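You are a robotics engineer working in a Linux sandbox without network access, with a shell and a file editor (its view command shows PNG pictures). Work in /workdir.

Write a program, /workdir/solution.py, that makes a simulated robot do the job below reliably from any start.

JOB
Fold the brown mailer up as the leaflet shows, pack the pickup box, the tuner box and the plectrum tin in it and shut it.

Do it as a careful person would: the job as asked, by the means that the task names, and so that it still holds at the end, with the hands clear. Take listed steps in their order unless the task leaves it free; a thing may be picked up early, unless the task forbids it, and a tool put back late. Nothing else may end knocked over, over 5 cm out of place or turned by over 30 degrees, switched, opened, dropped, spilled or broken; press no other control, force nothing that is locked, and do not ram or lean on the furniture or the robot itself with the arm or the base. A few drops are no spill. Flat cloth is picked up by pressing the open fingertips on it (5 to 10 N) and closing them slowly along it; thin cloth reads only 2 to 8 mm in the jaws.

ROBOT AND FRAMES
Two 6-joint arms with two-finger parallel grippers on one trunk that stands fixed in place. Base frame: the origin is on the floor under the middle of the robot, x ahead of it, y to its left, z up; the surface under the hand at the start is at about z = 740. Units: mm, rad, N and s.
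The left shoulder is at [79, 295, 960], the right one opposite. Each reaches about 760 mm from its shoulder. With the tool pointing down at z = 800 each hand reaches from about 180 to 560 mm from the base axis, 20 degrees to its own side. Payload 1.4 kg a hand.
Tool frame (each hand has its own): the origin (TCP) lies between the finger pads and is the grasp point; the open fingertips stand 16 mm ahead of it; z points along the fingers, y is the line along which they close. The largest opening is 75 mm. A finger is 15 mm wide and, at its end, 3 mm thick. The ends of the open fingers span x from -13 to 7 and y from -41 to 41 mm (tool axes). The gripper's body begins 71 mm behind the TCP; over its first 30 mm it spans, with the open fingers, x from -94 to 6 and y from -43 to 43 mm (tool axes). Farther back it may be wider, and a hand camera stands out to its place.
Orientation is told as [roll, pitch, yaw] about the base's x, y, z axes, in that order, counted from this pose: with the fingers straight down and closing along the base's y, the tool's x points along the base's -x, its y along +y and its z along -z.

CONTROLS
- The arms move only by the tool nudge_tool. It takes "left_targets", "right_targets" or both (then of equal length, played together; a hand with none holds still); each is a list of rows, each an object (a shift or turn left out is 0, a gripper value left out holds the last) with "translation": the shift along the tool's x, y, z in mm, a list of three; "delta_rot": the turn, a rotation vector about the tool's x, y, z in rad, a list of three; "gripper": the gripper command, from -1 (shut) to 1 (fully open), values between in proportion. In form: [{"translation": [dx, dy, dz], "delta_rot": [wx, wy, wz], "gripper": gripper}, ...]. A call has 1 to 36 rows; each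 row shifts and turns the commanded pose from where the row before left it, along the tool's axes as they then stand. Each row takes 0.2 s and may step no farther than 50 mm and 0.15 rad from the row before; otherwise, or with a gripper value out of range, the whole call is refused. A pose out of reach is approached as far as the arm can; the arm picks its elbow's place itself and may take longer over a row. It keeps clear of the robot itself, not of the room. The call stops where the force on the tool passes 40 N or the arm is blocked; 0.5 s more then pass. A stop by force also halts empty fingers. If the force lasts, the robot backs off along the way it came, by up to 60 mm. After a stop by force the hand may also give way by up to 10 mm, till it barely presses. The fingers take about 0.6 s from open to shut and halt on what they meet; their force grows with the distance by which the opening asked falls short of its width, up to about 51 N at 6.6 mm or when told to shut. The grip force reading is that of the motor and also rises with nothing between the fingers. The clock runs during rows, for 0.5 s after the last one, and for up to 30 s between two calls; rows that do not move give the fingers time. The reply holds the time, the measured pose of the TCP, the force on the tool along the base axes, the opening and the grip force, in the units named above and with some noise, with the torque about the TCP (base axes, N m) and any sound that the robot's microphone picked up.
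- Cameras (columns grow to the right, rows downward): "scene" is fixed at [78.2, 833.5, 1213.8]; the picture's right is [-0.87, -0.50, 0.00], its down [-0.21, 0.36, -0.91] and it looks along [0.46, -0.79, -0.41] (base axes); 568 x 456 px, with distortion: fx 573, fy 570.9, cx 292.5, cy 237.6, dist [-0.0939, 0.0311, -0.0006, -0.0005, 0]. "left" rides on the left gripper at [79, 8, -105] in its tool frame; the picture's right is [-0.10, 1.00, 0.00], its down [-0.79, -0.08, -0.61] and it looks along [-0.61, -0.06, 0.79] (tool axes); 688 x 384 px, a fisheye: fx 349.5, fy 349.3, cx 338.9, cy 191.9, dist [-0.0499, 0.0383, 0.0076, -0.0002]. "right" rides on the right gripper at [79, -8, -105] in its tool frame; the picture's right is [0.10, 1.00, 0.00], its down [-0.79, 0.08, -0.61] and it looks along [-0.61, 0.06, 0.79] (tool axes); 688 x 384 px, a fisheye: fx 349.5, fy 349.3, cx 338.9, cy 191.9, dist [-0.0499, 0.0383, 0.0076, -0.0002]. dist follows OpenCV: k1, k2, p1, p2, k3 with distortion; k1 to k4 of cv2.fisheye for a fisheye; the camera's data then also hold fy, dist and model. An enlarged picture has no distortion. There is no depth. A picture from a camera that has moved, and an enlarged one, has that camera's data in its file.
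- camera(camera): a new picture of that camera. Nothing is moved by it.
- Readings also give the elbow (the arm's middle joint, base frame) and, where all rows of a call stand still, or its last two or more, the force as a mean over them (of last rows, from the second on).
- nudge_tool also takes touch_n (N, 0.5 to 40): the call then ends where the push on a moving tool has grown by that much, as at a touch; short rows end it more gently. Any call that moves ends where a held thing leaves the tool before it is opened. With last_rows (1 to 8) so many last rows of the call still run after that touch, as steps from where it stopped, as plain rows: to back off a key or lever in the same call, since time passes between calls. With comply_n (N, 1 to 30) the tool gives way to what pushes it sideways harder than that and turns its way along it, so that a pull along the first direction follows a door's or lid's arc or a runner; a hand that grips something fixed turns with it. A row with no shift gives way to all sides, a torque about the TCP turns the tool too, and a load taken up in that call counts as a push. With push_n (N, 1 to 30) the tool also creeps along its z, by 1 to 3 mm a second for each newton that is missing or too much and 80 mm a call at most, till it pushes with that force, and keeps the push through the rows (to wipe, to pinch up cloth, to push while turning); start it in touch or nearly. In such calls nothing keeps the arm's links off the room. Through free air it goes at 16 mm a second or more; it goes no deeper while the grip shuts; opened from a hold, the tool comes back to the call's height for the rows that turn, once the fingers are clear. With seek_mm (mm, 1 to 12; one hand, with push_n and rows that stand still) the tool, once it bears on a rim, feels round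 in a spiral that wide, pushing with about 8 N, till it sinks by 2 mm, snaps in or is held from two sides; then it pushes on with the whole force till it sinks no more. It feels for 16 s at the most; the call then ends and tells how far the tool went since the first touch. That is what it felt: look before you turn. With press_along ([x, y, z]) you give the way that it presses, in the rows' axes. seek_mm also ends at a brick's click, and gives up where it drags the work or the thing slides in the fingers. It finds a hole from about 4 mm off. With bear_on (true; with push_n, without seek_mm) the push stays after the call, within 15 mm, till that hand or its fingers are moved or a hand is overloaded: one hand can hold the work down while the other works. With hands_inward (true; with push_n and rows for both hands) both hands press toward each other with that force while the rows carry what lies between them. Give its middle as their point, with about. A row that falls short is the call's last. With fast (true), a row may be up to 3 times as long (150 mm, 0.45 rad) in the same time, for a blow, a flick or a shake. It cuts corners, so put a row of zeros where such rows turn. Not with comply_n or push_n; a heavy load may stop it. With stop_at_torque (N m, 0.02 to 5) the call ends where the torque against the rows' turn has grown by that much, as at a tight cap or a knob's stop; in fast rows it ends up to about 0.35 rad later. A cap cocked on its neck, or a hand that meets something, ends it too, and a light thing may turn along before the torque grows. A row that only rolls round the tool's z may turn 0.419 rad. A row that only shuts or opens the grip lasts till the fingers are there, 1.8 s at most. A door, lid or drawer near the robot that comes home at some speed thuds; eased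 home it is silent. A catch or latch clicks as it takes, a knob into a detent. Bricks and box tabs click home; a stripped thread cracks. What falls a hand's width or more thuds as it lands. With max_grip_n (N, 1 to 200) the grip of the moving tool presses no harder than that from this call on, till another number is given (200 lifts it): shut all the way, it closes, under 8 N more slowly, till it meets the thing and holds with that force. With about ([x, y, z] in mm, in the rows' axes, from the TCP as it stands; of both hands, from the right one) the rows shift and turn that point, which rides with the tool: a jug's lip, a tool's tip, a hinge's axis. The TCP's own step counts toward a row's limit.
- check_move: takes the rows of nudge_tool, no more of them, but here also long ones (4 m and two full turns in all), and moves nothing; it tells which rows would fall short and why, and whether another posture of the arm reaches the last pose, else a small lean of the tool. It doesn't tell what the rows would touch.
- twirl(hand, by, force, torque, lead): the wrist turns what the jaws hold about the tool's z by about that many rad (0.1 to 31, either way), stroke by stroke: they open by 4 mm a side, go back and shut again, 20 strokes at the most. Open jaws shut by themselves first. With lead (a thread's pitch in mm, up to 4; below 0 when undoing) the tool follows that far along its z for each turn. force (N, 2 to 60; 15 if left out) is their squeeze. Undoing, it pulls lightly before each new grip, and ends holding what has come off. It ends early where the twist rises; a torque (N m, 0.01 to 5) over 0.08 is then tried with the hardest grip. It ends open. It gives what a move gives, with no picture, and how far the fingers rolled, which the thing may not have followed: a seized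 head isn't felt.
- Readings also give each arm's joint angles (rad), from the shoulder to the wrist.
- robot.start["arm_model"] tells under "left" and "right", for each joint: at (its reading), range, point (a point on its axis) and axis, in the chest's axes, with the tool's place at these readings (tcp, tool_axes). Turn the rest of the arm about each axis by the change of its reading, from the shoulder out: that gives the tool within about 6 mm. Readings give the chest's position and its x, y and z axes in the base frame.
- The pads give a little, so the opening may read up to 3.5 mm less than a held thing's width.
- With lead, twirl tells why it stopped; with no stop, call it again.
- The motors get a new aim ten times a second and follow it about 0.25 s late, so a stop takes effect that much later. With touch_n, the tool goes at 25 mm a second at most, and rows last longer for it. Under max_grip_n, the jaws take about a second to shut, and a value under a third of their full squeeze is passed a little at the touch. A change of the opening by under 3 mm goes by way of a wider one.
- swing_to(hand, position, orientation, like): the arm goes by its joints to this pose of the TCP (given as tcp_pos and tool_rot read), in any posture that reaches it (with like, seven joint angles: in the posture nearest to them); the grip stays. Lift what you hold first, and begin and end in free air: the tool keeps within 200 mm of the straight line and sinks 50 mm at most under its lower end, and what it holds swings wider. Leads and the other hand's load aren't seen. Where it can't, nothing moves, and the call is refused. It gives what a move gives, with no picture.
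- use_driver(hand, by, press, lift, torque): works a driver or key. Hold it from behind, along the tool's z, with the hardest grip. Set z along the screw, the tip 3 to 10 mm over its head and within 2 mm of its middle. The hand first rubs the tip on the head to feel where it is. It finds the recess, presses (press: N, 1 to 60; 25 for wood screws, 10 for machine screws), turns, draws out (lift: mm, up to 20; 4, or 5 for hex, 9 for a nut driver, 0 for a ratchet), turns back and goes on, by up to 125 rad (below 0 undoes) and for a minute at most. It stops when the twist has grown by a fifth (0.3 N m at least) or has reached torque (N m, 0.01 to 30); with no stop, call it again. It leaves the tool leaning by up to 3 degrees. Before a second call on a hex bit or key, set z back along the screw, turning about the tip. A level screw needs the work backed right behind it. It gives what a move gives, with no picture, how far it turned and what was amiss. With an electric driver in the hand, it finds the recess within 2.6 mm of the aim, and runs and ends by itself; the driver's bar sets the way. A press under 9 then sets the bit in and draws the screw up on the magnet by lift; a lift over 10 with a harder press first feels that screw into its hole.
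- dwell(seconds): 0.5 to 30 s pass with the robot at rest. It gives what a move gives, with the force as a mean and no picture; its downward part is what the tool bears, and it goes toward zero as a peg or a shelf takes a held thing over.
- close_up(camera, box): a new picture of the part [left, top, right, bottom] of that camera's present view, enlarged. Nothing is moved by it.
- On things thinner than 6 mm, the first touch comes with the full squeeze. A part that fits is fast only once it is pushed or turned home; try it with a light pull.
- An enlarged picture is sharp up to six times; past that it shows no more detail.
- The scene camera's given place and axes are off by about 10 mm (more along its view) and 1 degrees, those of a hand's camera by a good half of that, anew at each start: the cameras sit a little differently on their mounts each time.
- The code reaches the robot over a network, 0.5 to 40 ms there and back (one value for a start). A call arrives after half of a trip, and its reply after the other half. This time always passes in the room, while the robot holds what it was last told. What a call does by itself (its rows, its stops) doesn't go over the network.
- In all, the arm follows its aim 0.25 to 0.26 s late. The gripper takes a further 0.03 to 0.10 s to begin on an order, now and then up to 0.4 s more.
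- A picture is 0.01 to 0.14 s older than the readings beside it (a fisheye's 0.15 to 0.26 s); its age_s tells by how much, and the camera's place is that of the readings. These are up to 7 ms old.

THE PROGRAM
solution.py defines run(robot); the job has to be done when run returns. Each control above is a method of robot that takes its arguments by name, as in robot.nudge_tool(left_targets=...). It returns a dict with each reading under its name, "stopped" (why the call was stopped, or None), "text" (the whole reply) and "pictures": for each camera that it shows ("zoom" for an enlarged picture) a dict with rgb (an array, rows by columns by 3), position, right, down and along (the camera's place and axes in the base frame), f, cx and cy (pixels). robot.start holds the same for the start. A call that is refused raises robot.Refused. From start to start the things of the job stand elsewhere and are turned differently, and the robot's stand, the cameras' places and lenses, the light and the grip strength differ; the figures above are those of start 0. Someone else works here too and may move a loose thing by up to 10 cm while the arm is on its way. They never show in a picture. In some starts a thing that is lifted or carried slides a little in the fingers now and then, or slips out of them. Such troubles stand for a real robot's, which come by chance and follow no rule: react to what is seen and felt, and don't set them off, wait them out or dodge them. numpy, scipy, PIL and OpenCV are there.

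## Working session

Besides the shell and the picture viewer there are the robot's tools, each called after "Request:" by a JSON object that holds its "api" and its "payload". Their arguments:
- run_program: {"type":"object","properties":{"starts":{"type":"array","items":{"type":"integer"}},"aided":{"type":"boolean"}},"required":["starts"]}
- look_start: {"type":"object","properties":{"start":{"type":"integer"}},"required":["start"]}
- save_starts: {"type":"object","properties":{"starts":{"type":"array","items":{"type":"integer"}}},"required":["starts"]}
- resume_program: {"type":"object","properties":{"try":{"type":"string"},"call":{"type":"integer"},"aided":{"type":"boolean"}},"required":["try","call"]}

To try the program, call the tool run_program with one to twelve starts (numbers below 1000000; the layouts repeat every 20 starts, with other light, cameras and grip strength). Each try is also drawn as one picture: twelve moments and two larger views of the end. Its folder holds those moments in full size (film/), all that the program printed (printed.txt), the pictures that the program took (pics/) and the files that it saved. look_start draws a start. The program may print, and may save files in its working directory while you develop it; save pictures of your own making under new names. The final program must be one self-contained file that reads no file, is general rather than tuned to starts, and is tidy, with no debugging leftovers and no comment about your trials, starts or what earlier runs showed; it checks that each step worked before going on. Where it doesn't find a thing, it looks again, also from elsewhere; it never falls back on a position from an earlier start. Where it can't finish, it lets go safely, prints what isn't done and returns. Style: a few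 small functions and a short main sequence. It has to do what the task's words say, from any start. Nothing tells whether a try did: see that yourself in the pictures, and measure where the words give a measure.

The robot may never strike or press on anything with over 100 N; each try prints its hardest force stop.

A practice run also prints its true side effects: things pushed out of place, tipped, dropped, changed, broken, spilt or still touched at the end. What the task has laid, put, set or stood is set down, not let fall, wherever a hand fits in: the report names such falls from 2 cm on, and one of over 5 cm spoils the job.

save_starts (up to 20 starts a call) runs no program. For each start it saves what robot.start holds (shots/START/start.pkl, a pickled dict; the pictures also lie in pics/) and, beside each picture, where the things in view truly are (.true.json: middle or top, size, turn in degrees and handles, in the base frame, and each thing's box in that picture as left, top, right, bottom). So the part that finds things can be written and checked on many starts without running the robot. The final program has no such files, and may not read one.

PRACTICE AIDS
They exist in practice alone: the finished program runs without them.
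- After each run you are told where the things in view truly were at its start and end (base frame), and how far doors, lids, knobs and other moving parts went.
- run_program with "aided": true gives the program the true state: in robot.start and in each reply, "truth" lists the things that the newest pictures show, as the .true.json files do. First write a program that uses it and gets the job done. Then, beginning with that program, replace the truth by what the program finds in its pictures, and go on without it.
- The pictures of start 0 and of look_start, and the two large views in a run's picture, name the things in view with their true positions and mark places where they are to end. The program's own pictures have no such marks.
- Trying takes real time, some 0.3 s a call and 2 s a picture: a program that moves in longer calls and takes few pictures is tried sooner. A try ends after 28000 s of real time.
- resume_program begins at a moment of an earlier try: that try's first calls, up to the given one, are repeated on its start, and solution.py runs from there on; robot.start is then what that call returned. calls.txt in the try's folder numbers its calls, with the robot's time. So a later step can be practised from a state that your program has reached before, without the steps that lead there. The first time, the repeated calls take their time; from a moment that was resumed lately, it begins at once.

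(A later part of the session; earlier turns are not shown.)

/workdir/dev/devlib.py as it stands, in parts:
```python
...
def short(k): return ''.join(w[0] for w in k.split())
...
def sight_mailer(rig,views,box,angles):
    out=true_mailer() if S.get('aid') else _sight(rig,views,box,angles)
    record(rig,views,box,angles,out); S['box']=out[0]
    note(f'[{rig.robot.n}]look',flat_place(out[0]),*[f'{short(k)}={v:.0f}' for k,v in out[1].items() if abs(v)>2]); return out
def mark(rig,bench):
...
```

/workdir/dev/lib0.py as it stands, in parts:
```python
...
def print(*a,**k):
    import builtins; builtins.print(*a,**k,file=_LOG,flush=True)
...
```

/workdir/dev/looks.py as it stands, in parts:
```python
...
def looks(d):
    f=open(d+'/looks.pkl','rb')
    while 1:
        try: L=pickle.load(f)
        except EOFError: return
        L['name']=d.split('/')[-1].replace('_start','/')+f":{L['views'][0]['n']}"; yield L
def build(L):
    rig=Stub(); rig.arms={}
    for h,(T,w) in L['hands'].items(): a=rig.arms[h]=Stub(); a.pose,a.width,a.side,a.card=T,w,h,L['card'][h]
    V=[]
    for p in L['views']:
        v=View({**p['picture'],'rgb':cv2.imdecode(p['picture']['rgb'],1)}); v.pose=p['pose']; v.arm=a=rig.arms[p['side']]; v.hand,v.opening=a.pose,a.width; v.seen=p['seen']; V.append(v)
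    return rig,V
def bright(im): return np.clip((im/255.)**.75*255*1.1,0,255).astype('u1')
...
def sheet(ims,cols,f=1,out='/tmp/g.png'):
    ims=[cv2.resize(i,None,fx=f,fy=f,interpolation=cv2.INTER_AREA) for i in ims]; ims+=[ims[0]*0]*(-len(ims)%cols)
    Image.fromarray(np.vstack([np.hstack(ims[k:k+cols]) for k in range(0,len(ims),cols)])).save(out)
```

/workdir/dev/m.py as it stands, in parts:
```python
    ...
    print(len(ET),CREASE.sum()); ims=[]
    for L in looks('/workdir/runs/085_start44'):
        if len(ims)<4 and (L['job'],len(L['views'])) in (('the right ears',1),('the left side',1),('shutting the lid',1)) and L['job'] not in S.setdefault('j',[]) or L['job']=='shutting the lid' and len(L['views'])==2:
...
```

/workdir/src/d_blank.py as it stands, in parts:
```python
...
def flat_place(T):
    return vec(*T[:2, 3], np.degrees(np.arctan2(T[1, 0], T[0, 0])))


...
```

```bash
cd /workdir; cat src/h_handling.py src/y_main.py
```

```text
# ---------------------------------------------------------------- moving the things

WORK_X = 382


class Bench:
    """What is known of the table: the room on it, the things' frames, and the mailer's frame and angles."""

    def __init__(self, rig, box):
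        self.box, self.angles, self.things = box, dict.fromkeys(PANELS, 0), {}
        views = []
        for x, y, ahead in ((300, 120, -8), (420, 120, 15), (420, 230, 15), (330, 230, 0)):
            rig.move({side: [(frame(leaning(side, 0, ahead), (x, side * y, 965)), 75)] for side in NAME})
            views += [rig.look(side) for side in NAME]
        for name in THINGS:
            share, T = max((sight_thing(view, name) for view in views), key=lambda sight: sight[0])
            self.things[name] = T if share > .55 else search_thing(rig, name, 0)
        self.room = Room(views, box, self.things)
        self.lane = self.room.lane()
        self.station = on_table(WORK_X, self.lane, 0)

    def look(self, rig, *sides):
        """Bring the given hands, or both, to where they see the mailer, and find its place and angles anew."""
        sides = sides or NAME
        place = np.maximum(self.box[:3, 3] + (-85, 0, 170), (285, -np.inf, 0))
        rig.move({side: [tool(place + (0, side * 170, 0), leaning(side, 30, 4)), 75] for side in sides}, free=True, rest=1)
        self.box, self.angles = sight_mailer(rig, [rig.look(side) for side in sides], self.box, self.angles)

    def crowding(self, name, points):
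        """How deep points of a hand would be in what stands around a thing."""
        height = np.clip(2 * (15 - self.room.at(points)), -100, 120)
        for other, T in self.things.items():
            if other != name:
                height = np.maximum(height, 30 - 3 * outside(T, THINGS[other], points))
        if self.angles['back'] > 45:
            height = np.maximum(height, 250 - 10 * outside(self.box @ frame(p=(10, 0, 0)), (140, 270), points))
        return np.clip(height + TABLE - points[:, 2], 0, 40).max()


def search_thing(rig, name, lane):
    """Look for a thing from one place after another."""
    for x, y, ahead in ((330, 240, 0), (420, 250, 15), (300, 240, -10), (330, 330, 0), (430, 330, 20)):
        rig.move({side: [(frame(leaning(side, 5, ahead), (x, lane + side * y, 965)), 75)] for side in NAME})
        share, T = max((sight_thing(rig.look(side), name) for side in NAME), key=lambda sight: sight[0])
        if share > .55:
            return T
    raise Failed(f'the {name} is not to be seen')


def spun(T, degrees):
    return T @ frame(turn((0, 0, 1), degrees))


class Grasp:
    """A hold on a thing: across its width, or after an odd number of quarter turns its length, with the fingers slanting."""

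    def __init__(self, name, side, quarters, askew, slant):
        self.name, self.side, self.quarters, self.askew, self.slant = name, side, quarters, askew, slant
        self.width = THINGS[name][1 - quarters % 2]
        self.opening = min(75, self.width + 22 + abs(askew) / 2)
        self.packs = quarters % 2 == 0 and 10 < slant < 35
        R = leaning(side, 0, slant)
        self.hold = frame(R, (*-(R @ (-5, 0, 10))[:2], 3.5 - (R @ lowest_tip(R, 0))[2]))

    def pose(self, T, askew=0):
        return spun(T, 90 * self.quarters + askew) @ self.hold

    def cost(self, bench, T, askew=0):
        pose = self.pose(T, askew)
        return (bench.crowding(self.name, apply(pose, np.vstack(hand_shape(self.opening)))) + abs(self.slant - 12) / 8 + abs(askew) / 3
                + 3 * pose[0, 0] + 2 * (self.quarters % 2) + 8 * (self.side * (T[1, 3] - bench.box[1, 3]) < 0))

    def is_kept(self, rig):
        return abs(rig[self.side].width - self.width) < 7

    def in_reach(self, rig, T, askew=0):
        pose = self.pose(T, askew)
        return rig[self.side].reaches(backed(pose, 90), frame(p=(0, 0, 35)) @ pose, frame(p=(6, 0, 0)) @ pose)


def grasps(rig, bench, name, penalty):
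    """The holds on a thing that are in reach, best first."""
    T = bench.things[name]
    holds = [Grasp(name, side, quarters, askew, slant) for side in NAME for quarters in range(4) for askew in (0, -18, 18)
             for slant in (0, 12, 22, 32, 42) if THINGS[name][1 - quarters % 2] + abs(askew) < 66]
    holds.sort(key=lambda hold: hold.cost(bench, T, hold.askew) + penalty * (not hold.packs))
    return (hold for hold in holds if hold.in_reach(rig, T, hold.askew))


def keep_out(bench, wing=None):
    """Distance of each cell from where the mailer and the hands will come low over the table."""
    work, outline = bench.station, [(u, v, 0) for u, v in mirrored(OUTLINE)]
    zones = [apply(work, corners((length, 2 * v, 0))[[0, 2, 6, 4]] + (u, 0, 0)) for u, length, v in ((-15, 100, 290), (5, 220, 190), (75, 350, 160))]
    if wing:
        zones += [apply(blend(bench.box, flat_station(bench), share), outline) for share in np.linspace(0, 1, 6)]
        zones += [apply(bench.box, corners((90, 100, 0))[[0, 2, 6, 4]] + (195, wing * 130, 0))]
        zones += [apply(work, corners((190, 458, 0))[[0, 2, 6, 4]] - (40, 0, 0))]
    mask = np.ones(Room.CELLS.shape[:2], 'u1')
    for zone in zones:
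        cv2.fillPoly(mask, [np.round((zone - Room.CELLS[0, 0])[:, 1::-1] / 5).astype('i4')], 0)
    return 5 * (distance_transform_edt(mask) - distance_transform_edt(1 - mask))


def flat_station(bench):
    """Where the blank is laid square to the robot: no nearer to the leaflet than need be."""
    return on_table(np.clip(bench.box[0, 3], 300, 345), bench.lane, 0)


def footprint(name, T):
    size = THINGS[name]
    return apply(T, grid(np.linspace(-.5, .5, 5) * size[0], np.linspace(-.5, .5, 3) * size[1], 0).reshape(-1, 3))


def free_spot(rig, bench, hold, spare):
    """A place out of the way at which a held thing can be put down, and later be taken for packing."""
    name, here = hold.name, bench.things[hold.name]

    def merit(T):
        points = footprint(name, T)
        gaps = [outside(other, THINGS[key], points).min() - 14 for key, other in bench.things.items() if key != name]
        margin = min(bench.room.at(points).min() - 20, bench.room.at(points, spare).min(), *gaps)
        return min(margin, 20) - np.linalg.norm(T[:2, 3] - here[:2, 3]) / 50 - 3 * abs(T[1, 0])

    spots = [on_table(x, bench.lane + hold.side * v, yaw) for x in range(290, 640, 10) for v in range(150, 420, 10) for yaw in (0, 45, 90, 135)]
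    spots = [spun(T, half) for T in sorted(spots, key=merit, reverse=True)[:250] for half in (0, 180)]
    spots.sort(key=lambda T: hold.cost(bench, T) / 2 - merit(T))
    for T in spots:
        if hold.in_reach(rig, T) and any(Grasp(name, hold.side, q, 0, slant).in_reach(rig, T) for q in (0, 2) for slant in (12, 25)):
            return T
    raise Failed(f'there is no room to put the {name} aside')


def beside(bench, side, R=None):
    """A pose beside the mailer, at which a hand may turn freely."""
    return frame(leaning(side) if R is None else R, (335, bench.lane + side * 260, TABLE + 135))


def still_there(rig, bench, side, name):
    """Look at a thing from nearby and note its place; False if that is not where it was."""
    before = bench.things[name]
    share, T = sight_thing(rig.look(side), name)
    note('   sight', name, share * 100., flat_place(T) if share else '', truthing(name))
    if share < .55:
        T = search_thing(rig, name, bench.lane)
    T = bench.things[name] = min((T, spun(T, 180)), key=lambda T: gap(T, before)[1])
    return share >= .55 and np.less(gap(T, before), (12, .2)).all()


def pick(rig, bench, name, penalty):
    """Take a thing up; gives the hold. One that will not do for packing counts as worse by the penalty."""
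    for count in range(6):
        hold = next(grasps(rig, bench, name, penalty), None)
        if hold is None:
            raise Failed(f'the {name} is out of reach')
        side, pose = hold.side, hold.pose(bench.things[name], hold.askew)
        note('pick', name, side, hold.quarters, hold.askew, hold.slant, hold.cost(bench, bench.things[name], hold.askew))
        rig.move({side: [(beside(bench, side), hold.opening), beside(bench, side, pose[:3, :3])], -side: [parked(-side)]})
        for distance in (90, 45) if count < 3 else (90,):
            rig.go(side, backed(hold.pose(bench.things[name], hold.askew), distance), free=True)
            if not still_there(rig, bench, side, name):
                break
        else:
            T = bench.things[name]
            rig.go(side, hold.pose(T, hold.askew), step=10)
            rig.go(side, 0, rest=2, tag='grasped')
            hold.hold[::2, 3] = (inverse(spun(T, 90 * hold.quarters + hold.askew)) @ rig[side].pose)[::2, 3]
            if hold.is_kept(rig):
                carry(rig, side, [frame(p=(0, 0, 38))], step=15, tag='lifted')
                if hold.is_kept(rig):
                    return hold
        rig.go(side, hold.opening, backed(pose, 90), beside(bench, side, pose[:3, :3]))
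    raise Failed(f'the {name} could not be taken up')


def lower(rig, hold, pose):
    """Lower a held thing till it bears; False if something is in the way."""
    rig.go(hold.side, pose, 3 * DOWN, step=6, tag='set')
    return rig[hold.side].pose[2, 3] < pose[2, 3] + 7


def release(rig, hold):
    rig.go(hold.side, FREE, hold.width + 9, rest=2)
    rig.go(hold.side, backed(rig[hold.side].goal, 30), step=10, tag='left')


def put_aside(rig, bench, hold, spare):
    side, lift = hold.side, frame(p=(0, 0, 38))
    for _ in range(4):
        spot = free_spot(rig, bench, hold, spare)
        pose = hold.pose(spot)
        halfway = on_table(*np.mean([flat_place(T @ inverse(hold.hold)) for T in (rig[side].goal, pose)], 0)) @ hold.hold
        rig.go(side, lift @ halfway, lift @ pose, step=25, free=True, tag='aside')
        if not hold.is_kept(rig) or lower(rig, hold, pose):
            break
        rig.go(side, (lift @ pose, FREE), step=15)
        spare = np.minimum(spare, outside(spot, THINGS[hold.name], Room.CELLS) - 25)
    release(rig, hold)
    bench.things[hold.name] = spot
    rig.go(side, (backed(pose, 90), 75))
    still_there(rig, bench, side, hold.name)
    rig.go(side, beside(bench, side, pose[:3, :3]), beside(bench, side))


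def put_in(rig, bench, hold, level):
    """Bring a thing into the mailer from the front and set it down at a level; True if it is then seen there."""
    def at(u, v, w, ahead):
        R = turn((0, 1, 0), -ahead) @ turn((0, 0, 1), -90 * side)
        return bench.box @ tool(vec(u, side * v, w), R, vec(0, 0, THINGS[hold.name][2] / 2)) @ hold.hold

    side, here = hold.side, rig[hold.side].goal
    way = [beside(bench, side), at(-35, 190, 110, 15), at(-25, 70, 105, 20), at(0, 0, 95, 20)]
    rig.go(side, backed(here, 50), beside(bench, side, here[:3, :3]), *way, step=30, free=True, tag='over')
    if hold.is_kept(rig):
        rig.go(side, at(10, 0, max(50, level + 25), 16), step=10, free=True, tag='in')
        lower(rig, hold, at(13, 0, level + 10, 12))
        release(rig, hold)
        rig.go(side, at(8, 0, level + 55, 16), step=15)
    rig.go(side, way[-1], (at(-20, 10, 125, 20), 75), step=25)
    share, T = sight_thing(rig.look(side), hold.name, level)
    note('   packed', hold.name, share * 100., flat_place(inverse(bench.box) @ T) if share else '', truthing(hold.name))
    rig.go(side, *way[-2::-1])
    return share > .3 and outside(bench.box, (70, 110), T[:3, 3]) == 0


# ---------------------------------------------------------------- the job

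def draw_back(rig):
    """Let go and take both hands out of the work, along their fingers."""
    for side, arm in rig.arms.items():
        arm.relax()
        for way in (arm.width + 14 * (arm.width > 1), backed(arm.goal, 35), frame(p=(0, 0, 30)) @ backed(arm.goal, 80)):
            try:
                rig.go(side, way, step=15)
            except Failed:
                continue


def attempt(rig, bench, job, step, done):
    """Take a step till a look shows that it has worked."""
    for count in range(S.get('tries', 4)):
        note('==', job, count, rig.reply['time_s']); S['job'] = job; mark(rig, bench)
        try:
            step()
        except Failed as trouble:
            note('TROUBLE', str(trouble)[:150]); shot(rig, 'trouble', (0, 0, 70), 190)
            draw_back(rig)
        bench.look(rig)
        if done(bench.angles):
            return
    raise Failed(job)


def in_the_way(rig, bench):
    """The things that lie where the work will be, the worst first, and the map of that."""
    spare = keep_out(bench, pry_side(rig, bench.box))
    margins = {name: bench.room.at(footprint(name, T), spare).min() for name, T in bench.things.items()}
    return sorted((name for name in margins if margins[name] < 3), key=margins.get), spare


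def make_room(rig, bench):
    names, spare = in_the_way(rig, bench)
    for name in names:
        put_aside(rig, bench, pick(rig, bench, name, 0), spare)


def drag(rig, bench, side, target):
    """Slide the mailer to a place by the panel that a hand holds."""
    for _ in range(3):
        bench.look(rig, -side)
        if np.less(gap(bench.box, target), (9, .06)).all():
            return
        carry(rig, side, [blend(bench.box, target, share) @ inverse(bench.box) for share in (.25, .5, .75, 1)], step=12, tag='dragged')
        bench.box = target


def restation(rig, bench):
    """Bring a mailer that has strayed back to its station, by its raised lid."""
    if np.greater(gap(bench.box, bench.station), (22, .17)).any():
        side = LEFT if bench.angles['left wing'] < bench.angles['right wing'] else RIGHT
        hold_lid(rig, side, bench.box)
        drag(rig, bench, side, bench.station)
        rig.go(side, 44, backed(rig[side].goal, 105), step=25)
        bench.look(rig)


def raise_back(rig, bench):
    side = pry_side(rig, bench.box)
    if bench.angles['back'] < 18:
        pinch_wing(rig, side, bench.box, bench.angles)
        drag(rig, bench, side, flat_station(bench))
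        start_walls(rig, side, bench.box)
        drag(rig, bench, side, bench.station)
        rig.go(side, 56, backed(rig[side].goal, 55), step=15)
        bench.look(rig)
    fold_back(rig, side, bench.box, bench.angles)


def raise_front(rig, bench):
    restation(rig, bench)
    fold_front(rig, RIGHT, bench.box)


def turn_ears(rig, bench, side):
    restation(rig, bench)
    holder = hold_open(rig, -side, bench.box)
    bench.look(rig, side)
    for name, wall in (('front', FRONT), ('back', BACK)):
        if bench.angles[f'{NAME[side]} {name} ear'] < 72:
            fold_ear(rig, side, bench.box, wall, bench.angles[name])
    stand_by(rig, side, bench.box)
    let_up(rig, holder)


def raise_side(rig, bench, side):
    restation(rig, bench)
    holder = hold_wall(rig, -side, bench.box, bench.angles)
    bench.look(rig, side)
    flatten_wing(rig, side, bench.box, bench.angles)
    bench.look(rig, side)
    fold_side(rig, side, bench.box, bench.angles)
    stand_by(rig, side, bench.box)
    let_up(rig, holder)


def pack(rig, bench, name):
    restation(rig, bench)
    hold = pick(rig, bench, name, 20)
    if not hold.packs:
        put_aside(rig, bench, hold, keep_out(bench))
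        hold = pick(rig, bench, name, 100)
    if hold.packs and put_in(rig, bench, hold, CARD + sum(size[2] for key, size in THINGS.items() if key not in bench.things)):
        del bench.things[name]


def fold_wings(rig, bench):
    fresh = max(bench.angles['left wing'], bench.angles['right wing']) < 25
    if fresh:
        restation(rig, bench)
        hold_lid(rig, LEFT, bench.box)
        bench.look(rig, RIGHT)
    fold_wing(rig, RIGHT, bench.box, bench.angles)
    if fresh:
        rig.go(LEFT, 40, backed(rig[LEFT].goal, 95), step=25, free=True)
    bench.look(rig, LEFT)
    fold_wing(rig, LEFT, bench.box, bench.angles)
    set_crease(rig)
    leave_wings(rig, bench.box)


def shut(rig, bench):
    holder = hold_rim(rig, LEFT, bench.box)
    bench.look(rig, RIGHT)
    if bench.angles['flap'] < 25 or bench.angles['lid'] > 22:
        crease_flap(rig, RIGHT, bench.box, bench.angles)
        bench.look(rig, RIGHT)
    shut_lid(rig, RIGHT, bench.box)
    let_up(rig, holder)
    rig.go(RIGHT, bench.box @ tool(vec(-60, -60, 225), leaning(RIGHT, 35, 10, (0, 1, 0))))


def steps(rig, bench):
    """The job's steps: what each is, how it is taken and how to tell that it has worked."""
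    yield 'making room', lambda: make_room(rig, bench), lambda a: not in_the_way(rig, bench)[0]
    yield 'the back wall', lambda: raise_back(rig, bench), lambda a: a['back'] > 72
    yield 'the front wall', lambda: raise_front(rig, bench), lambda a: a['front'] > 72
    for side, name in NAME.items():
        yield f'the {name} ears', lambda: turn_ears(rig, bench, side), lambda a: min(a[name + ' front ear'], a[name + ' back ear']) >= 72
    for side, name in reversed(NAME.items()):
        clicks = rig.clicks
        yield f'the {name} side', lambda: raise_side(rig, bench, side), lambda a: rig.clicks > clicks and a[name + ' outer'] > 80
    for thing in THINGS:
        yield f'packing the {thing}', lambda: pack(rig, bench, thing), lambda a: thing not in bench.things
    yield "the lid's wings", lambda: fold_wings(rig, bench), lambda a: min(a['left wing'], a['right wing']) > 88
    yield 'shutting the lid', lambda: shut(rig, bench), lambda a: a['back'] + a['lid'] > 170
```

```bash
cd /workdir; cat src/e_fold.py src/g_lid.py
```

```text
# ---------------------------------------------------------------- folding

CARD = 3.0
DOWN, FREE = vec(0, 0, -1), np.zeros(3)


def leaning(side, inward=0, ahead=0, camera=(-1, 0, 0)):
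    """Tool axes (box axes) for a hand on one side, its fingers slanting inward and toward the lid."""
    return pointing(vec(np.tan(np.radians(ahead)), -side * np.tan(np.radians(inward)), -1), vec(*camera) * (1, side, 1))


def lowest_tip(R, opening):
    """The corner of the fingertips that is nearest to the table."""
    corners = vec(*[(x, y * (opening / 2 + 2), 16) for x in (-7, 3) for y in (-1, 1)])
    heights = corners @ R[2]
    return corners[heights < heights.min() + .5].mean(0)


def lowest_pad(R, opening):
    """The lowest point of the edge that ends the lower finger's pad."""
    corners = vec(*[(x, y * opening / 2, 16) for x in (-7, 3) for y in (-1, 1)])
    heights = corners @ R[2]
    return corners[heights < heights.min() + .5].mean(0)


class Crease:
    """A hinge in the box's axes: its middle, the way that its panel runs when unfolded, and the way that it rises."""

    def __init__(self, middle, flat, rising=(0, 0, 1)):
        self.middle, self.flat, self.rising = vec(*middle), vec(*flat), vec(*rising)

    def along(self, angle):
        return self.flat * cos(angle) + self.rising * sin(angle)

    def at(self, angle, reach, v=0, behind=CARD / 2):
        """A point on the panel's outer face, shifted by v to the left."""
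        return self.middle + reach * self.along(angle) - behind * self.along(angle + 90) + (0, v, 0)

    def force(self, angle, onward):
        return onward * self.along(angle + 90)

    def turned(self, box, angle):
        """The move of the room that turns the panel by an angle."""
        return box @ hinge(self.middle, np.cross(self.flat, self.rising), angle) @ inverse(box)


FRONT, BACK = Crease((-51.5, 0, 1.5), (-1, 0, 0)), Crease((51.5, 0, 1.5), (1, 0, 0))


class Hand:
    """A hand that works on the box with one point of its fingers, in the box's axes."""

    def __init__(self, rig, side, box, R, point=TIP):
        self.rig, self.side, self.box, self.R, self.point = rig, side, box, R, vec(*point)

    def at(self, place, force=FREE, R=None):
        return self.box @ tool(vec(*place), self.R if R is None else R, self.point), self.box[:3, :3] @ force

    def go(self, *path, **options):
        return self.rig.go(self.side, *path, **options)

    @property
    def place(self):
        return apply(inverse(self.box) @ self.rig[self.side].pose, self.point)


def hold_down(rig, side, box, place, inward=25, ahead=0, opening=0, force=21, brace=FREE, entry=None):
    """Press the fingertips on the card, so that the other hand can work on it; gives the way out again.

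    With an entry the hand comes down at that u, leaning away from the lid, whose top edge its wrist would meet.
    """
    R = leaning(side, inward, ahead, (0, 1, 0))
    tilted, over = (R, place) if entry is None else (leaning(side, inward, 16, (0, 1, 0)), (entry, place[1]))
    hand = Hand(rig, side, box, R, lowest_tip(R, opening))
    way = [(*hand.at((*over, 105), R=tilted), 0), (*hand.at((*over, 16), R=tilted), 0), (*hand.at((*place, 13)), opening)]
    hand.go(*way)
    hand.go(hand.at((*place, CARD - 1)), force * DOWN, force * DOWN + brace, step=10, tag='hold')
    return side, way[::-1]


def let_up(rig, hold):
    side, way = hold
    rig.go(side, FREE, step=12)
    rig.go(side, way[0], step=12)
    rig.go(side, *way[1:])


def carry(rig, side, moves, **options):
    """Take the hand through moves of the room, each counted from where the hand is now."""
    start = rig[side].goal
    return rig.go(side, *[move @ start for move in moves], **options)


def stand_by(rig, side, box):
    """Bring a working hand out to the side of the box."""
    rig.go(side, box @ tool(vec(-45, side * 195, 130), leaning(side, 25, 10)), free=True)


def set_crease(rig):
    """A crease that is kept bent for a while springs back less."""
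    rig.take(rig.robot.dwell(seconds=25))


def pinch_panel(rig, side, box, u, root, length, top, ahead=0):
    """Take hold of a flat panel's outer edge: one fingertip pushes against the edge and rises, lets go and slides under."""
    inward, edge = vec(0, -side, 0), vec(u, side * (root + length), 0)
    crease = Crease((u, side * root, CARD / 2), -inward)
    for lean, margin in ((45, 6), (50, 9), (42, 9), (48, 12)):
        R, start = leaning(side, lean, ahead), edge - margin * inward
        hand = Hand(rig, side, box, R, lowest_pad(R, 24))
        hand.go((*hand.at(start + (0, 0, 50)), 24), hand.at(start + (0, 0, 10)))
        hand.go(hand.at(start), 5 * DOWN, step=8)
        hand.go(2 * DOWN, hand.at(edge, 2 * DOWN + 3 * inward), hand.at(edge, 3 * DOWN + 8 * inward), step=1.5, tag='in')
        hand.go(*[hand.at(crease.at(angle, length, behind=0), np.interp(angle, (30, 60), (8, 4)) * inward)
                  for angle in np.linspace(0, top, 5)], step=6, tag='pried')
        hand.go(FREE, hand.at(crease.at(top, length + 15, side * top * .6)), hand.at(start + (0, 0, 6)), step=15, tag='let')
        hand.go(hand.at(edge + 20 * inward + (0, 0, 6)), hand.at(crease.at(45, length - 20)), step=8)
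        hand.point = TIP
        hand.go((*hand.at(crease.at(45, length - 20, behind=0), R=leaning(side, 45, ahead)), 0), step=3, rest=2, tag='pinch')
        if rig[side].width > 1:
            return
    raise Failed('a flat panel could not be lifted')


def grip_edge(hand, place, opening=60, distance=105):
    """Slip the open fingers over an edge and shut them."""
    pose = hand.at(place)[0]
    hand.go((backed(pose, distance), opening), pose, step=30, free=True)
    hand.go(20, 0, rest=2, tag='gripped')
    if hand.rig[hand.side].width < 1:
        raise Failed('the card is not in the fingers')


def wing_slant(rig, side, box):
    """How far the fingers must slant ahead to reach the edge of a flat wing."""
    def reached(ahead):
        return rig[side].reaches(*[box @ tool(vec(182, side * v, w), leaning(side, 45, ahead)) for v, w in ((150, 55), (150, 0), (104, 24))])
    return next(filter(reached, (0, 8, 16)), 24)


def pry_side(rig, box):
    """The side whose wing is better within reach."""
    return min(NAME, key=lambda side: 5 * wing_slant(rig, side, box) + apply(box, (177, side * 135, 0))[0])


def pinch_wing(rig, side, box, angles):
    ahead = wing_slant(rig, side, box)
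    if angles[NAME[side] + ' wing'] > 18:
        return grip_edge(Hand(rig, side, box, leaning(side, 45, ahead)), (177, side * 104, 28), 52, 70)
    holder = hold_down(rig, -side, frame(p=apply(box, (150, -side * 50, 0))), (0, 0), 18, 10, opening=20, force=22)
    pinch_panel(rig, side, box, 177, 77.1, 58.4, 35, ahead)
    let_up(rig, holder)


def start_walls(rig, side, box):
    """With a wing in the hand, bend the front and the back wall so far that a finger fits under each."""
    holder = hold_down(rig, -side, box, (-72, -side * 40), ahead=-10, opening=20, force=18)
    carry(rig, side, [FRONT.turned(box, -angle) for angle in (10, 20, 30, 40, 28, 16)], step=20, tag='front')
    let_up(rig, holder)
    carry(rig, side, [FRONT.turned(box, angle) for angle in (8, 16)], step=20)
    holder = hold_down(rig, -side, box, (-25, -side * 30), opening=20)
    carry(rig, side, [BACK.turned(box, angle) for angle in (15, 30, 45, 58, 70)], step=20, tag='back')
    set_crease(rig)
    carry(rig, side, [BACK.turned(box, angle) for angle in (-14, -28)], step=20, tag='eased')
    let_up(rig, holder)


def fold_back(rig, side, box, angles):
    """Push the back wall far over with the fingers' straight edge, so that it springs back to upright."""
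    def at(angle, reach, v, force=0):
        return hand.at(BACK.at(angle, reach, side * v), BACK.force(angle, force))

    holder = hold_down(rig, -side, box, (-31, 0), inward=20, ahead=min(44, 44 - (381 - box[0, 3]) / 3), force=18)
    hand, start = Hand(rig, side, box, leaning(side, 45), (4, 0, 16)), min(angles['back'] - 7, 55)
    hand.go((*at(start + 8, 110, 185), 0), at(start, 105, 160), at(start + 1, 105, 110), step=25, tag='under')
    stages = ((40, 105, 90, .5), (54, 100, 72, 1), (66, 88, 66, 1.3), (80, 68, 66, 2), (95, 60, 66, 2.5), (110, 61, 66, 3.5))
    hand.go(*[at(*stage) for stage in stages if stage[0] > start + 3], step=12, tag='b110')
    reach = 62
    for angle, force in ((123, 3.5), (134, 4), (149, 14)):
        reach += np.clip(62 - np.linalg.norm((hand.place - BACK.middle)[::2]), -8, 8)
        hand.go(at(angle, reach, 66, force), step=10, rest=1, tag=f'b{angle}' if angle < 140 else 'back')
    set_crease(rig)
    hand.go(*[at(angle, 55, 66) for angle in (136, 113, 90, 68)], hand.at(BACK.at(66, 55, side * 190) + (0, 0, 50)), step=20, tag='off')
    let_up(rig, holder)


def fold_front(rig, side, box):
    """Hook a finger under the front wall's edge and push the wall far over."""
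    holder = hold_down(rig, -side, box, (29, -side * 8), inward=40, force=22, brace=vec(-3, 0, 0), entry=0)
    R = leaning(side, 30, 20, (0, 1, 0))
    hand = Hand(rig, side, box, R)

    def at(angle, reach, opening, v, force=FREE):
        hand.point = lowest_pad(R, opening)
        return *hand.at(FRONT.at(angle, reach, side * v), force), opening

    hand.go((*hand.at((-100, side * 110, 110)), 60), at(30, 85, 60, 24), at(4, 76, 60, 24))
    hand.go(at(4, 63, 60, 24, vec(4, 0, 0)), at(12, 61, 60, 24, vec(5, 0, 1)), at(25, 58, 55, 24, vec(5, 0, 1)),
            at(45, 55, 45, 30, vec(4, 0, 1)), step=8, tag='a45')
    hand.go(*[at(angle, 53, 24, v, FRONT.force(angle, force)) for angle, v, force in ((70, 48, 2.5), (95, 64, 2.5), (120, 70, 3), (143, 70, 6))],
            step=12, rest=3, tag='front')
    set_crease(rig)
    hand.go(at(135, 55, 24, 70), at(110, 58, 30, 70), at(90, 60, 30, 70), at(78, 62, 30, 70), at(78, 110, 30, 70), step=20, tag='off')
    let_up(rig, holder)


def hold_open(rig, side, box):
    """Hold the floor down with open fingers, which also keep the front and back walls from leaning in."""
    return hold_down(rig, side, box, (0, side * 34), inward=30, opening=56, entry=4)


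def hold_wall(rig, side, box, angles):
    """Grip the front wall, stand it upright and press the box down by it; gives the way out again."""
    hand, u = Hand(rig, side, box, leaning(side, 42, 0, (0, 1, 0))), FRONT.at(angles['front'], 50)[0] + 3
    hand.go((*hand.at((u, side * 80, 115)), 56), hand.at((u, side * 40, 44)), step=30)
    hand.go((*hand.at((-56, side * 40, 44)), 24), (*hand.at((-51.5, side * 40, 44)), 0), step=6, rest=2, tag='grip')
    if rig[side].width < 1:
        raise Failed('the front wall is not in the fingers')
    hand.go(22 * DOWN, step=10, tag='hold')
    return side, [(*hand.at((-54, side * 40, 44)), 36), hand.at((-56, side * 80, 115))]


def ear_hand(rig, side, box, wall):
    return Hand(rig, side, box, leaning(side, 33, 12, (-.25, -1, 0)) if wall is FRONT else leaning(side, 35, 0, (-.1, -1, 0)))


def fold_ear(rig, side, box, wall, lean=66):
    """Push an ear round till it points into the box. The wall gives way to the push, first inward, then outward."""
    def ear(tilt):
        return Crease(wall.at(tilt, 32, side * 85, 0), (0, side, 0), wall.along(tilt + 90))

    hand, flat = ear_hand(rig, side, box, wall), ear(min(lean, 66))
    hand.go((*hand.at(flat.at(0, 85, behind=22) + (0, 0, 50)), 0), hand.at(flat.at(0, 60, behind=22) + (0, 0, 15)),
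            hand.at(flat.at(0, 33, behind=20) + (0, 0, 8)), step=30)
    stages = ((10, 84, 1), (40, 86, 1.5), (70, 85, 1.7), (100, 78, 2), (125, 70, 2.5), (142, 64, 3.5))
    hand.go(*[hand.at(ear(tilt).at(angle, 33, behind=4), ear(tilt).force(angle, force)) for angle, tilt, force in stages], step=10, rest=2, tag='ear')
    set_crease(rig)
    hand.go(*[hand.at(ear(tilt).at(angle, 34, behind=4)) for angle, tilt in ((130, 66), (100, 70), (75, 70), (60, 70))],
            hand.at(ear(70).at(55, 34, side * 60, 4) + (0, 0, 30)), step=20, tag='off')


def fold_side(rig, side, box, angles):
    """Raise a side against the ears and roll its inner wall over them. A side that is already curled is taken between open fingers."""
    outer, inner = Crease((-26, side * 88, 1.5), (0, side, 0)), Crease((0, side * 85, 71), (0, 0, 1), (0, -side, 0))
    rise, curl = angles[NAME[side] + ' outer'], angles[NAME[side] + ' top'] + angles[NAME[side] + ' inner']
    if rise + curl < 30:
        pinch_panel(rig, side, box, -26, 135, 94, 60)
        carry(rig, side, [outer.turned(box, angle) for angle in (15, 30, 45)], step=20, tag='carried')
        rig.go(side, 30, backed(rig[side].goal, 45), step=15, tag='released')
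    opening, under = (74, outer.at(np.clip(rise - 8, 7, 15), 62)) if curl > 60 else (0, outer.at(15, 100))
    hand = Hand(rig, side, box, leaning(side, 45), (0, side * opening / 2, 16))
    hand.go((*hand.at(outer.at(45, 185)), opening), hand.at(outer.at(15, 160)), hand.at(under), step=25, tag='under')
    hand.go(*[hand.at(outer.at(angle, 60, behind=4), outer.force(angle, force), leaning(side, inward, ahead))
              for angle, force, inward, ahead in ((40, 1.5, 45, 10), (60, 1.5, 45, 20), (75, 2, 40, 28), (90, 3, 40, 28))], step=12, tag='s90')

    def at(angle, reach, opening, force, inward=0, onward=1):
        hand.R = leaning(side, inward, 33 + 13 * onward)
        hand.point = vec(-2, -side * opening / 2, 16)
        return *hand.at(inner.at(angle, reach, behind=5) + (30 * onward - 3, 0, 0), inner.force(angle, force)), opening

    if curl > 60:
        stages = ((90, 36, 50, 2, 18), (110, 40, 48, 2, 16), (130, 44, 42, 2, 7))
    else:
        stages = ((0, 48, 0, 1.5, 35, 0), (30, 48, 30, 1.5, 24, .5), (60, 48, 70, 2, 18), (90, 48, 74, 2, 18), (110, 48, 66, 2, 16), (130, 48, 50, 2, 7))
    hand.go(*[at(*stage) for stage in stages[:-2]], step=10, tag='half'); ang(rig, side, 'half')
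    hand.go(*[at(*stage) for stage in stages[-2:]], at(148, 51, 37, 1), at(157, 52, 29, 0), step=10, tag='rolled'); ang(rig, side, 'rolled')
    lock_side(rig, side, box)


def lock_side(rig, side, box):
    """Squeeze the double wall shut with the fingertips, low down, and press its top with the palm till the tab clicks."""
    hand, arm, clicks = Hand(rig, side, box, leaning(side, 0, 46)), rig[side], rig.clicks
    low = hand.at((28, side * 84.5, 24))[0]
    for lift in (0, 3, 6):
        hand.go((*hand.at((28, side * 77, 21), lift * DOWN), 27), step=6, tag='down'); ang(rig, side, 'down')
        hand.go((low, -lift * DOWN, 9.3), step=2, rest=2, tag='low'); ang(rig, side, 'low')
        if arm.width < 13:
            break
    if arm.width > 22:
        raise Failed('the double wall is not between the fingers')
    for force in (25, 30):
        with suppress(Failed):
            arm.contact = PALM
            hand.go((low, 12 * DOWN, 9.3), step=4, tag='body'); ang(rig, side, 'body')
            hand.go((), rest=12, push_n=force, press_along=(-arm.pose[2, :3]).tolist(), tag='push')
        ang(rig, side, 'pushed')
        if rig.clicks > clicks:
            break
    hand.go((FREE, 13), step=10); ang(rig, side, 'open')
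    arm.contact = TIP
    hand.go((*hand.at((25, side * 84.5, 60)), 30), hand.at((15, side * 84.5, 125)), step=15, free=True, tag='off'); ang(rig, side, 'off')


def flatten_wing(rig, side, box, angles):
    """Squeeze a wing flat with the lid, and stand the back wall upright by it."""
    def at(angle, out, behind):
        R = turn((0, 1, 0), angle - 90).T @ leaning(side, 45, 0, (0, -1, 0))
        return hand.at(BACK.at(angle, 112 + out, side * (70 + out), behind), R=R)

    hand, start = Hand(rig, side, box, None), np.clip(angles['back'] + 5, 65, 85)
    hand.go((*at(start, 75, -12), 75), at(start, 0, -12), step=30, tag='around')
    hand.go((*at(88, 0, 0), 20), (*at(92, 0, 0), 0), step=8, rest=2, tag='flat')
    rig.take(rig.robot.dwell(seconds=15))
    hand.go((*at(86, 0, 0), 40), at(86, 75, 0), step=20, tag='off')


# ---------------------------------------------------------------- the lid

LEAN = 84
LID = Crease(BACK.at(LEAN, 67.8, behind=0), (1, 0, 0))


def flap_crease(lid, lean=LEAN):
    return Crease(BACK.at(lean, 67.8, behind=0) + 99.6 * LID.along(lid), LID.along(lid), LID.along(lid + 90))


def wing_crease(side):
    return Crease(LID.at(LEAN, 50, side * 77.1, 0), (0, side, 0), LID.along(LEAN + 90))


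SLANT = 65


def lid_hand(rig, side, box, angle=LEAN):
    """A hand that comes at the lid's edge from the side, one finger in front of the lid and one behind."""
    return Hand(rig, side, box, turn((0, 1, 0), 90 - angle) @ leaning(side, SLANT, 0, (0, 1, 0)))


def hold_lid(rig, side, box):
    grip_edge(lid_hand(rig, side, box), LID.at(LEAN, 46, side * 68, 0))


def hold_rim(rig, side, box):
    """Press the box down by a side wall's top edge, which lies between the fingertips; gives the way out again."""
    hand = Hand(rig, side, box, leaning(side, 60))
    hand.point = vec(-2, np.sign(hand.R[2, 1]) * 6, 16)
    way = [(*hand.at((0, side * 135, 110)), 12), hand.at((0, side * 95, 77))]
    hand.go(*way, step=30, free=True)
    hand.go(hand.at((0, side * 81, 75)), hand.at((0, side * 81, 69)), box[:3, :3] @ (0, -3 * side, -22), step=6, tag='hold')
    hand.go((), push_n=20, bear_on=True, press_along=(-rig[side].pose[2, :3]).tolist(), tag='bear')
    return side, way[::-1]


def crease_flap(rig, side, box, angles):
    """Grip the flap and break in the lid's crease and its own. A lid that hangs forward is first bent back."""
    def place(lid, angle):
        return flap_crease(lid).at(angle, 24, side * 46, 0)

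    start, bend = np.clip(angles['back'] + angles['lid'], 80, 150), np.clip(angles['flap'], 0, 60)
    grip_edge(lid_hand(rig, side, box, min(start + bend, 158)), place(start, bend))
    first = ((110, 45, -1), (80, 50, -3), (66, 66, -4)) if start > 110 else ((84, max(bend, 25), -2), (84, 55, -2))
    for lid, angle, force in (*first, (78, 90, -3), (100, 60, 1), (115, 45, 2), (126, 38, 3), (118, 42, 0), (109, 44, 0)):
        rig.go(side, lid_hand(rig, side, box, lid + angle).at(place(lid, angle), LID.force(lid, force)), step=15, tag=f'c{lid}')
    rig.go(side, 44, backed(rig[side].goal, 75), step=25, tag='let go')


def fingertip(hand, opening, front=True):
    """The end of the pad of the finger that is nearer to the robot, or of the other one."""
    return vec(0, np.sign(hand.R[0, 1]) * (-1 if front else 1) * opening / 2, 16)


def wing_grip(rig, side, box, angle, opening, force=0, behind=3, reach=38):
    """The waypoint with the front fingertip on a wing's outer face."""
    wing, hand = wing_crease(side), lid_hand(rig, side, box)
    hand.point = fingertip(hand, opening)
    return *hand.at(wing.at(angle, reach, 0, behind), wing.force(angle, force)), opening


def fold_wing(rig, side, box, angles):
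    """Break in a wing's crease, push the wing round with one finger, then squeeze it toward the lid with both."""
    if angles[NAME[side] + ' wing'] < 25:
        grip_edge(lid_hand(rig, side, box), wing_crease(side).at(0, 20, behind=0))
        carry(rig, side, [wing_crease(side).turned(box, angle) for angle in (15, 30, 45, 60, 45, 32)], step=15, tag='bent')
        rig.go(side, 44, backed(rig[side].goal, 65), step=25, tag='let go')
    rig.go(side, wing_grip(rig, side, box, 0, 40, behind=15, reach=90), wing_grip(rig, side, box, 0, 40, behind=12), step=30, free=True, tag='behind')
    rig.go(side, *[wing_grip(rig, side, box, angle, opening, 1.2 * (angle < 130), 6 if angle < 60 else 2)
                   for angle, opening in ((40, 45), (70, 55), (100, 52), (120, 42), (140, 31), (160, 17))], step=10, tag='round')
    rig.go(side, (*wing_grip(rig, side, box, 175, 7)[:2], 0), step=5, rest=2, tag='squeezed')
    note('   N', rig.reply[NAME[side] + '_grasp_force'])


def leave_wings(rig, box):
    rig.move({side: [wing_grip(rig, side, box, angle, opening) for angle, opening in ((140, 33), (110, 50), (80, 55))]
              + [wing_grip(rig, side, box, 80, 55, behind=60)] for side in NAME}, step=15, tag='off')


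def shut_lid(rig, side, box):
    """Lead the flap round with the front finger, take lid and flap down between both, and press the lid home with the rear one."""
    hand = Hand(rig, side, box, None)

    def at(place, ahead, opening, force, front=True):
        hand.R = leaning(side, 32, ahead, (0, 1, 0))
        hand.point = fingertip(hand, opening, front)
        return *hand.at(place, force), opening

    def on_flap(lid, angle, ahead, opening, onward, down=0, reach=44, behind=2):
        flap = flap_crease(lid, 91)
        return at(flap.at(angle, reach, 0, behind), ahead, opening, flap.force(angle, onward) + down * DOWN)

    def on_lid(lid, reach, ahead, opening, force, behind=2):
        return at(LID.at(lid, reach, 0, behind), ahead, opening, LID.force(lid, force), False)

    above = on_flap(101, 44, 0, 74, 0, 0, 54, 18)
    hand.go((frame(p=box[:3, 1] * side * 110) @ above[0], 74), above, step=30, free=True, tag='above')
    for stage in ((114, 54, 0, 74, .7), (131, 68, 3, 74, 1.1), (136, 80, 6, 74, 1.6), (136, 95, 9, 70, 2.3), (136, 108, 13, 61, 2.8),
                  (138, 115, 16, 56, 3), (141, 119, 19, 51, 2.5, 1.5), (147, 119, 24, 51, 2, 2.5), (155, 119, 29, 52, 2, 2.5)):
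        hand.go(on_flap(*stage), step=6, tag=f'v{stage[0]},{stage[1]}')
    hand.go(on_lid(160, 54, 15, 66, 4), step=6, tag='off flap')
    hand.go(on_lid(168, 55, 3, 74, 4), on_lid(180, 58, 0, 74, 6), step=8, tag='pressed')
    hand.go(on_lid(180, 58, 0, 74, 0, 100), step=15, tag='off')
```

```bash
cd /workdir; cat dev/py dev/pics.py | head -30; cat > /tmp/a.py <<'E'
from looks import *
Ls=list(looks('/workdir/runs/085_start44'))
for L in Ls:
    b,a=L['true']; pb,pa=L['prior']
    print(L['name'],L['job'],[p['side'] for p in L['views']],(flat_place(b)-flat_place(pb)).round(),' '.join(f'{short(k)}={v:.0f}' for k,v in a.items() if abs(v)>2))
ims=[]
for k in (1,3,6,7,9,12,14,15,17,21,23,24,25,26,len(Ls)-1):
    if k<len(Ls):
        rig,V=build(Ls[k]); im=bright(V[0].picture['rgb']).copy(); cv2.putText(im,str(k),(10,30),0,1,(255,0,0),2); ims.append(im[:,60:630])
sheet(ims[:15],3,.85)
E
dev/py /tmp/a.py
```

```text
#!/bin/bash
PYTHONPATH=/workdir/dev:$PYTHONPATH exec python3 "$@"
"""rebuild calibrated views from a run's pics/"""
import sys; sys.path.insert(0,'/workdir/dev')
from load import *
import json,os
def truth0(n):
    return {t['name']:t for f in glob.glob(f'/workdir/shots/{n%20}/pics/*.true.json') for t in json.load(open(f))['things']}
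def marks(d): return sorted(glob.glob(d+'/mark*.pkl'),key=lambda f:int(f.split('mark')[-1][:-4]))
def views(d,lo=0,hi=9999):
    n=int(d.split('start')[1]); st=pickle.load(open(f'/workdir/shots/{n%20}/start.pkl','rb')); M=pickle.load(open(marks(d)[0],'rb')); A={s:Arm(s,st) for s in NAME}; mount={}
    for s,a in A.items(): a.errors=M['arms'][s][0]; a.card=M['card'][s]; mount[s]=inverse(a.chain(a.joints)[0])@View(st['pictures'][a.name]).given
    for f in sorted(glob.glob(d+'/pics/*[tf].png')):
        k=int(os.path.basename(f)[:3])
        if not lo<=k<=hi: continue
        a=A[1 if 'left' in os.path.basename(f) else -1]; p=json.load(open(f[:-3]+'json')); p['rgb']=np.array(Image.open(f).convert('RGB'))
        a.joints=a.solve(View(p).given@inverse(mount[a.side]),a.at,a.range)[0]; a.width=75
        v=View(p,a); v.name=d[-7:]+'/'+os.path.basename(f)[:5]; yield v
def things0(d):
    M=pickle.load(open(marks(d)[0],'rb')); T=truth0(int(d.split('start')[1])); return {n:M['S']['W']@on_table(*T[n]['centre'][:2],T[n]['yaw']) for n in THINGS if n in T},M
085/44:93 making room [1, -1] [0. 0. 0.] Traceback (most recent call last):
  File "/tmp/a.py", line 5, in <module>
    print(L['name'],L['job'],[p['side'] for p in L['views']],(flat_place(b)-flat_place(pb)).round(),' '.join(f'{short(k)}={v:.0f}' for k,v in a.items() if abs(v)>2))
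                                                                                                    ~~~~~~~~^^^^^^^^^^^^^^^^^^^^^^^^^^^^^^^^^^^^^^^^^^^^^^^^^^^^^^^^
  File "/tmp/a.py", line 5, in <genexpr>
    print(L['name'],L['job'],[p['side'] for p in L['views']],(flat_place(b)-flat_place(pb)).round(),' '.join(f'{short(k)}={v:.0f}' for k,v in a.items() if abs(v)>2))
                                                                                                                ^^^^^
NameError: name 'short' is not defined. Did you mean: 'shut'?
```

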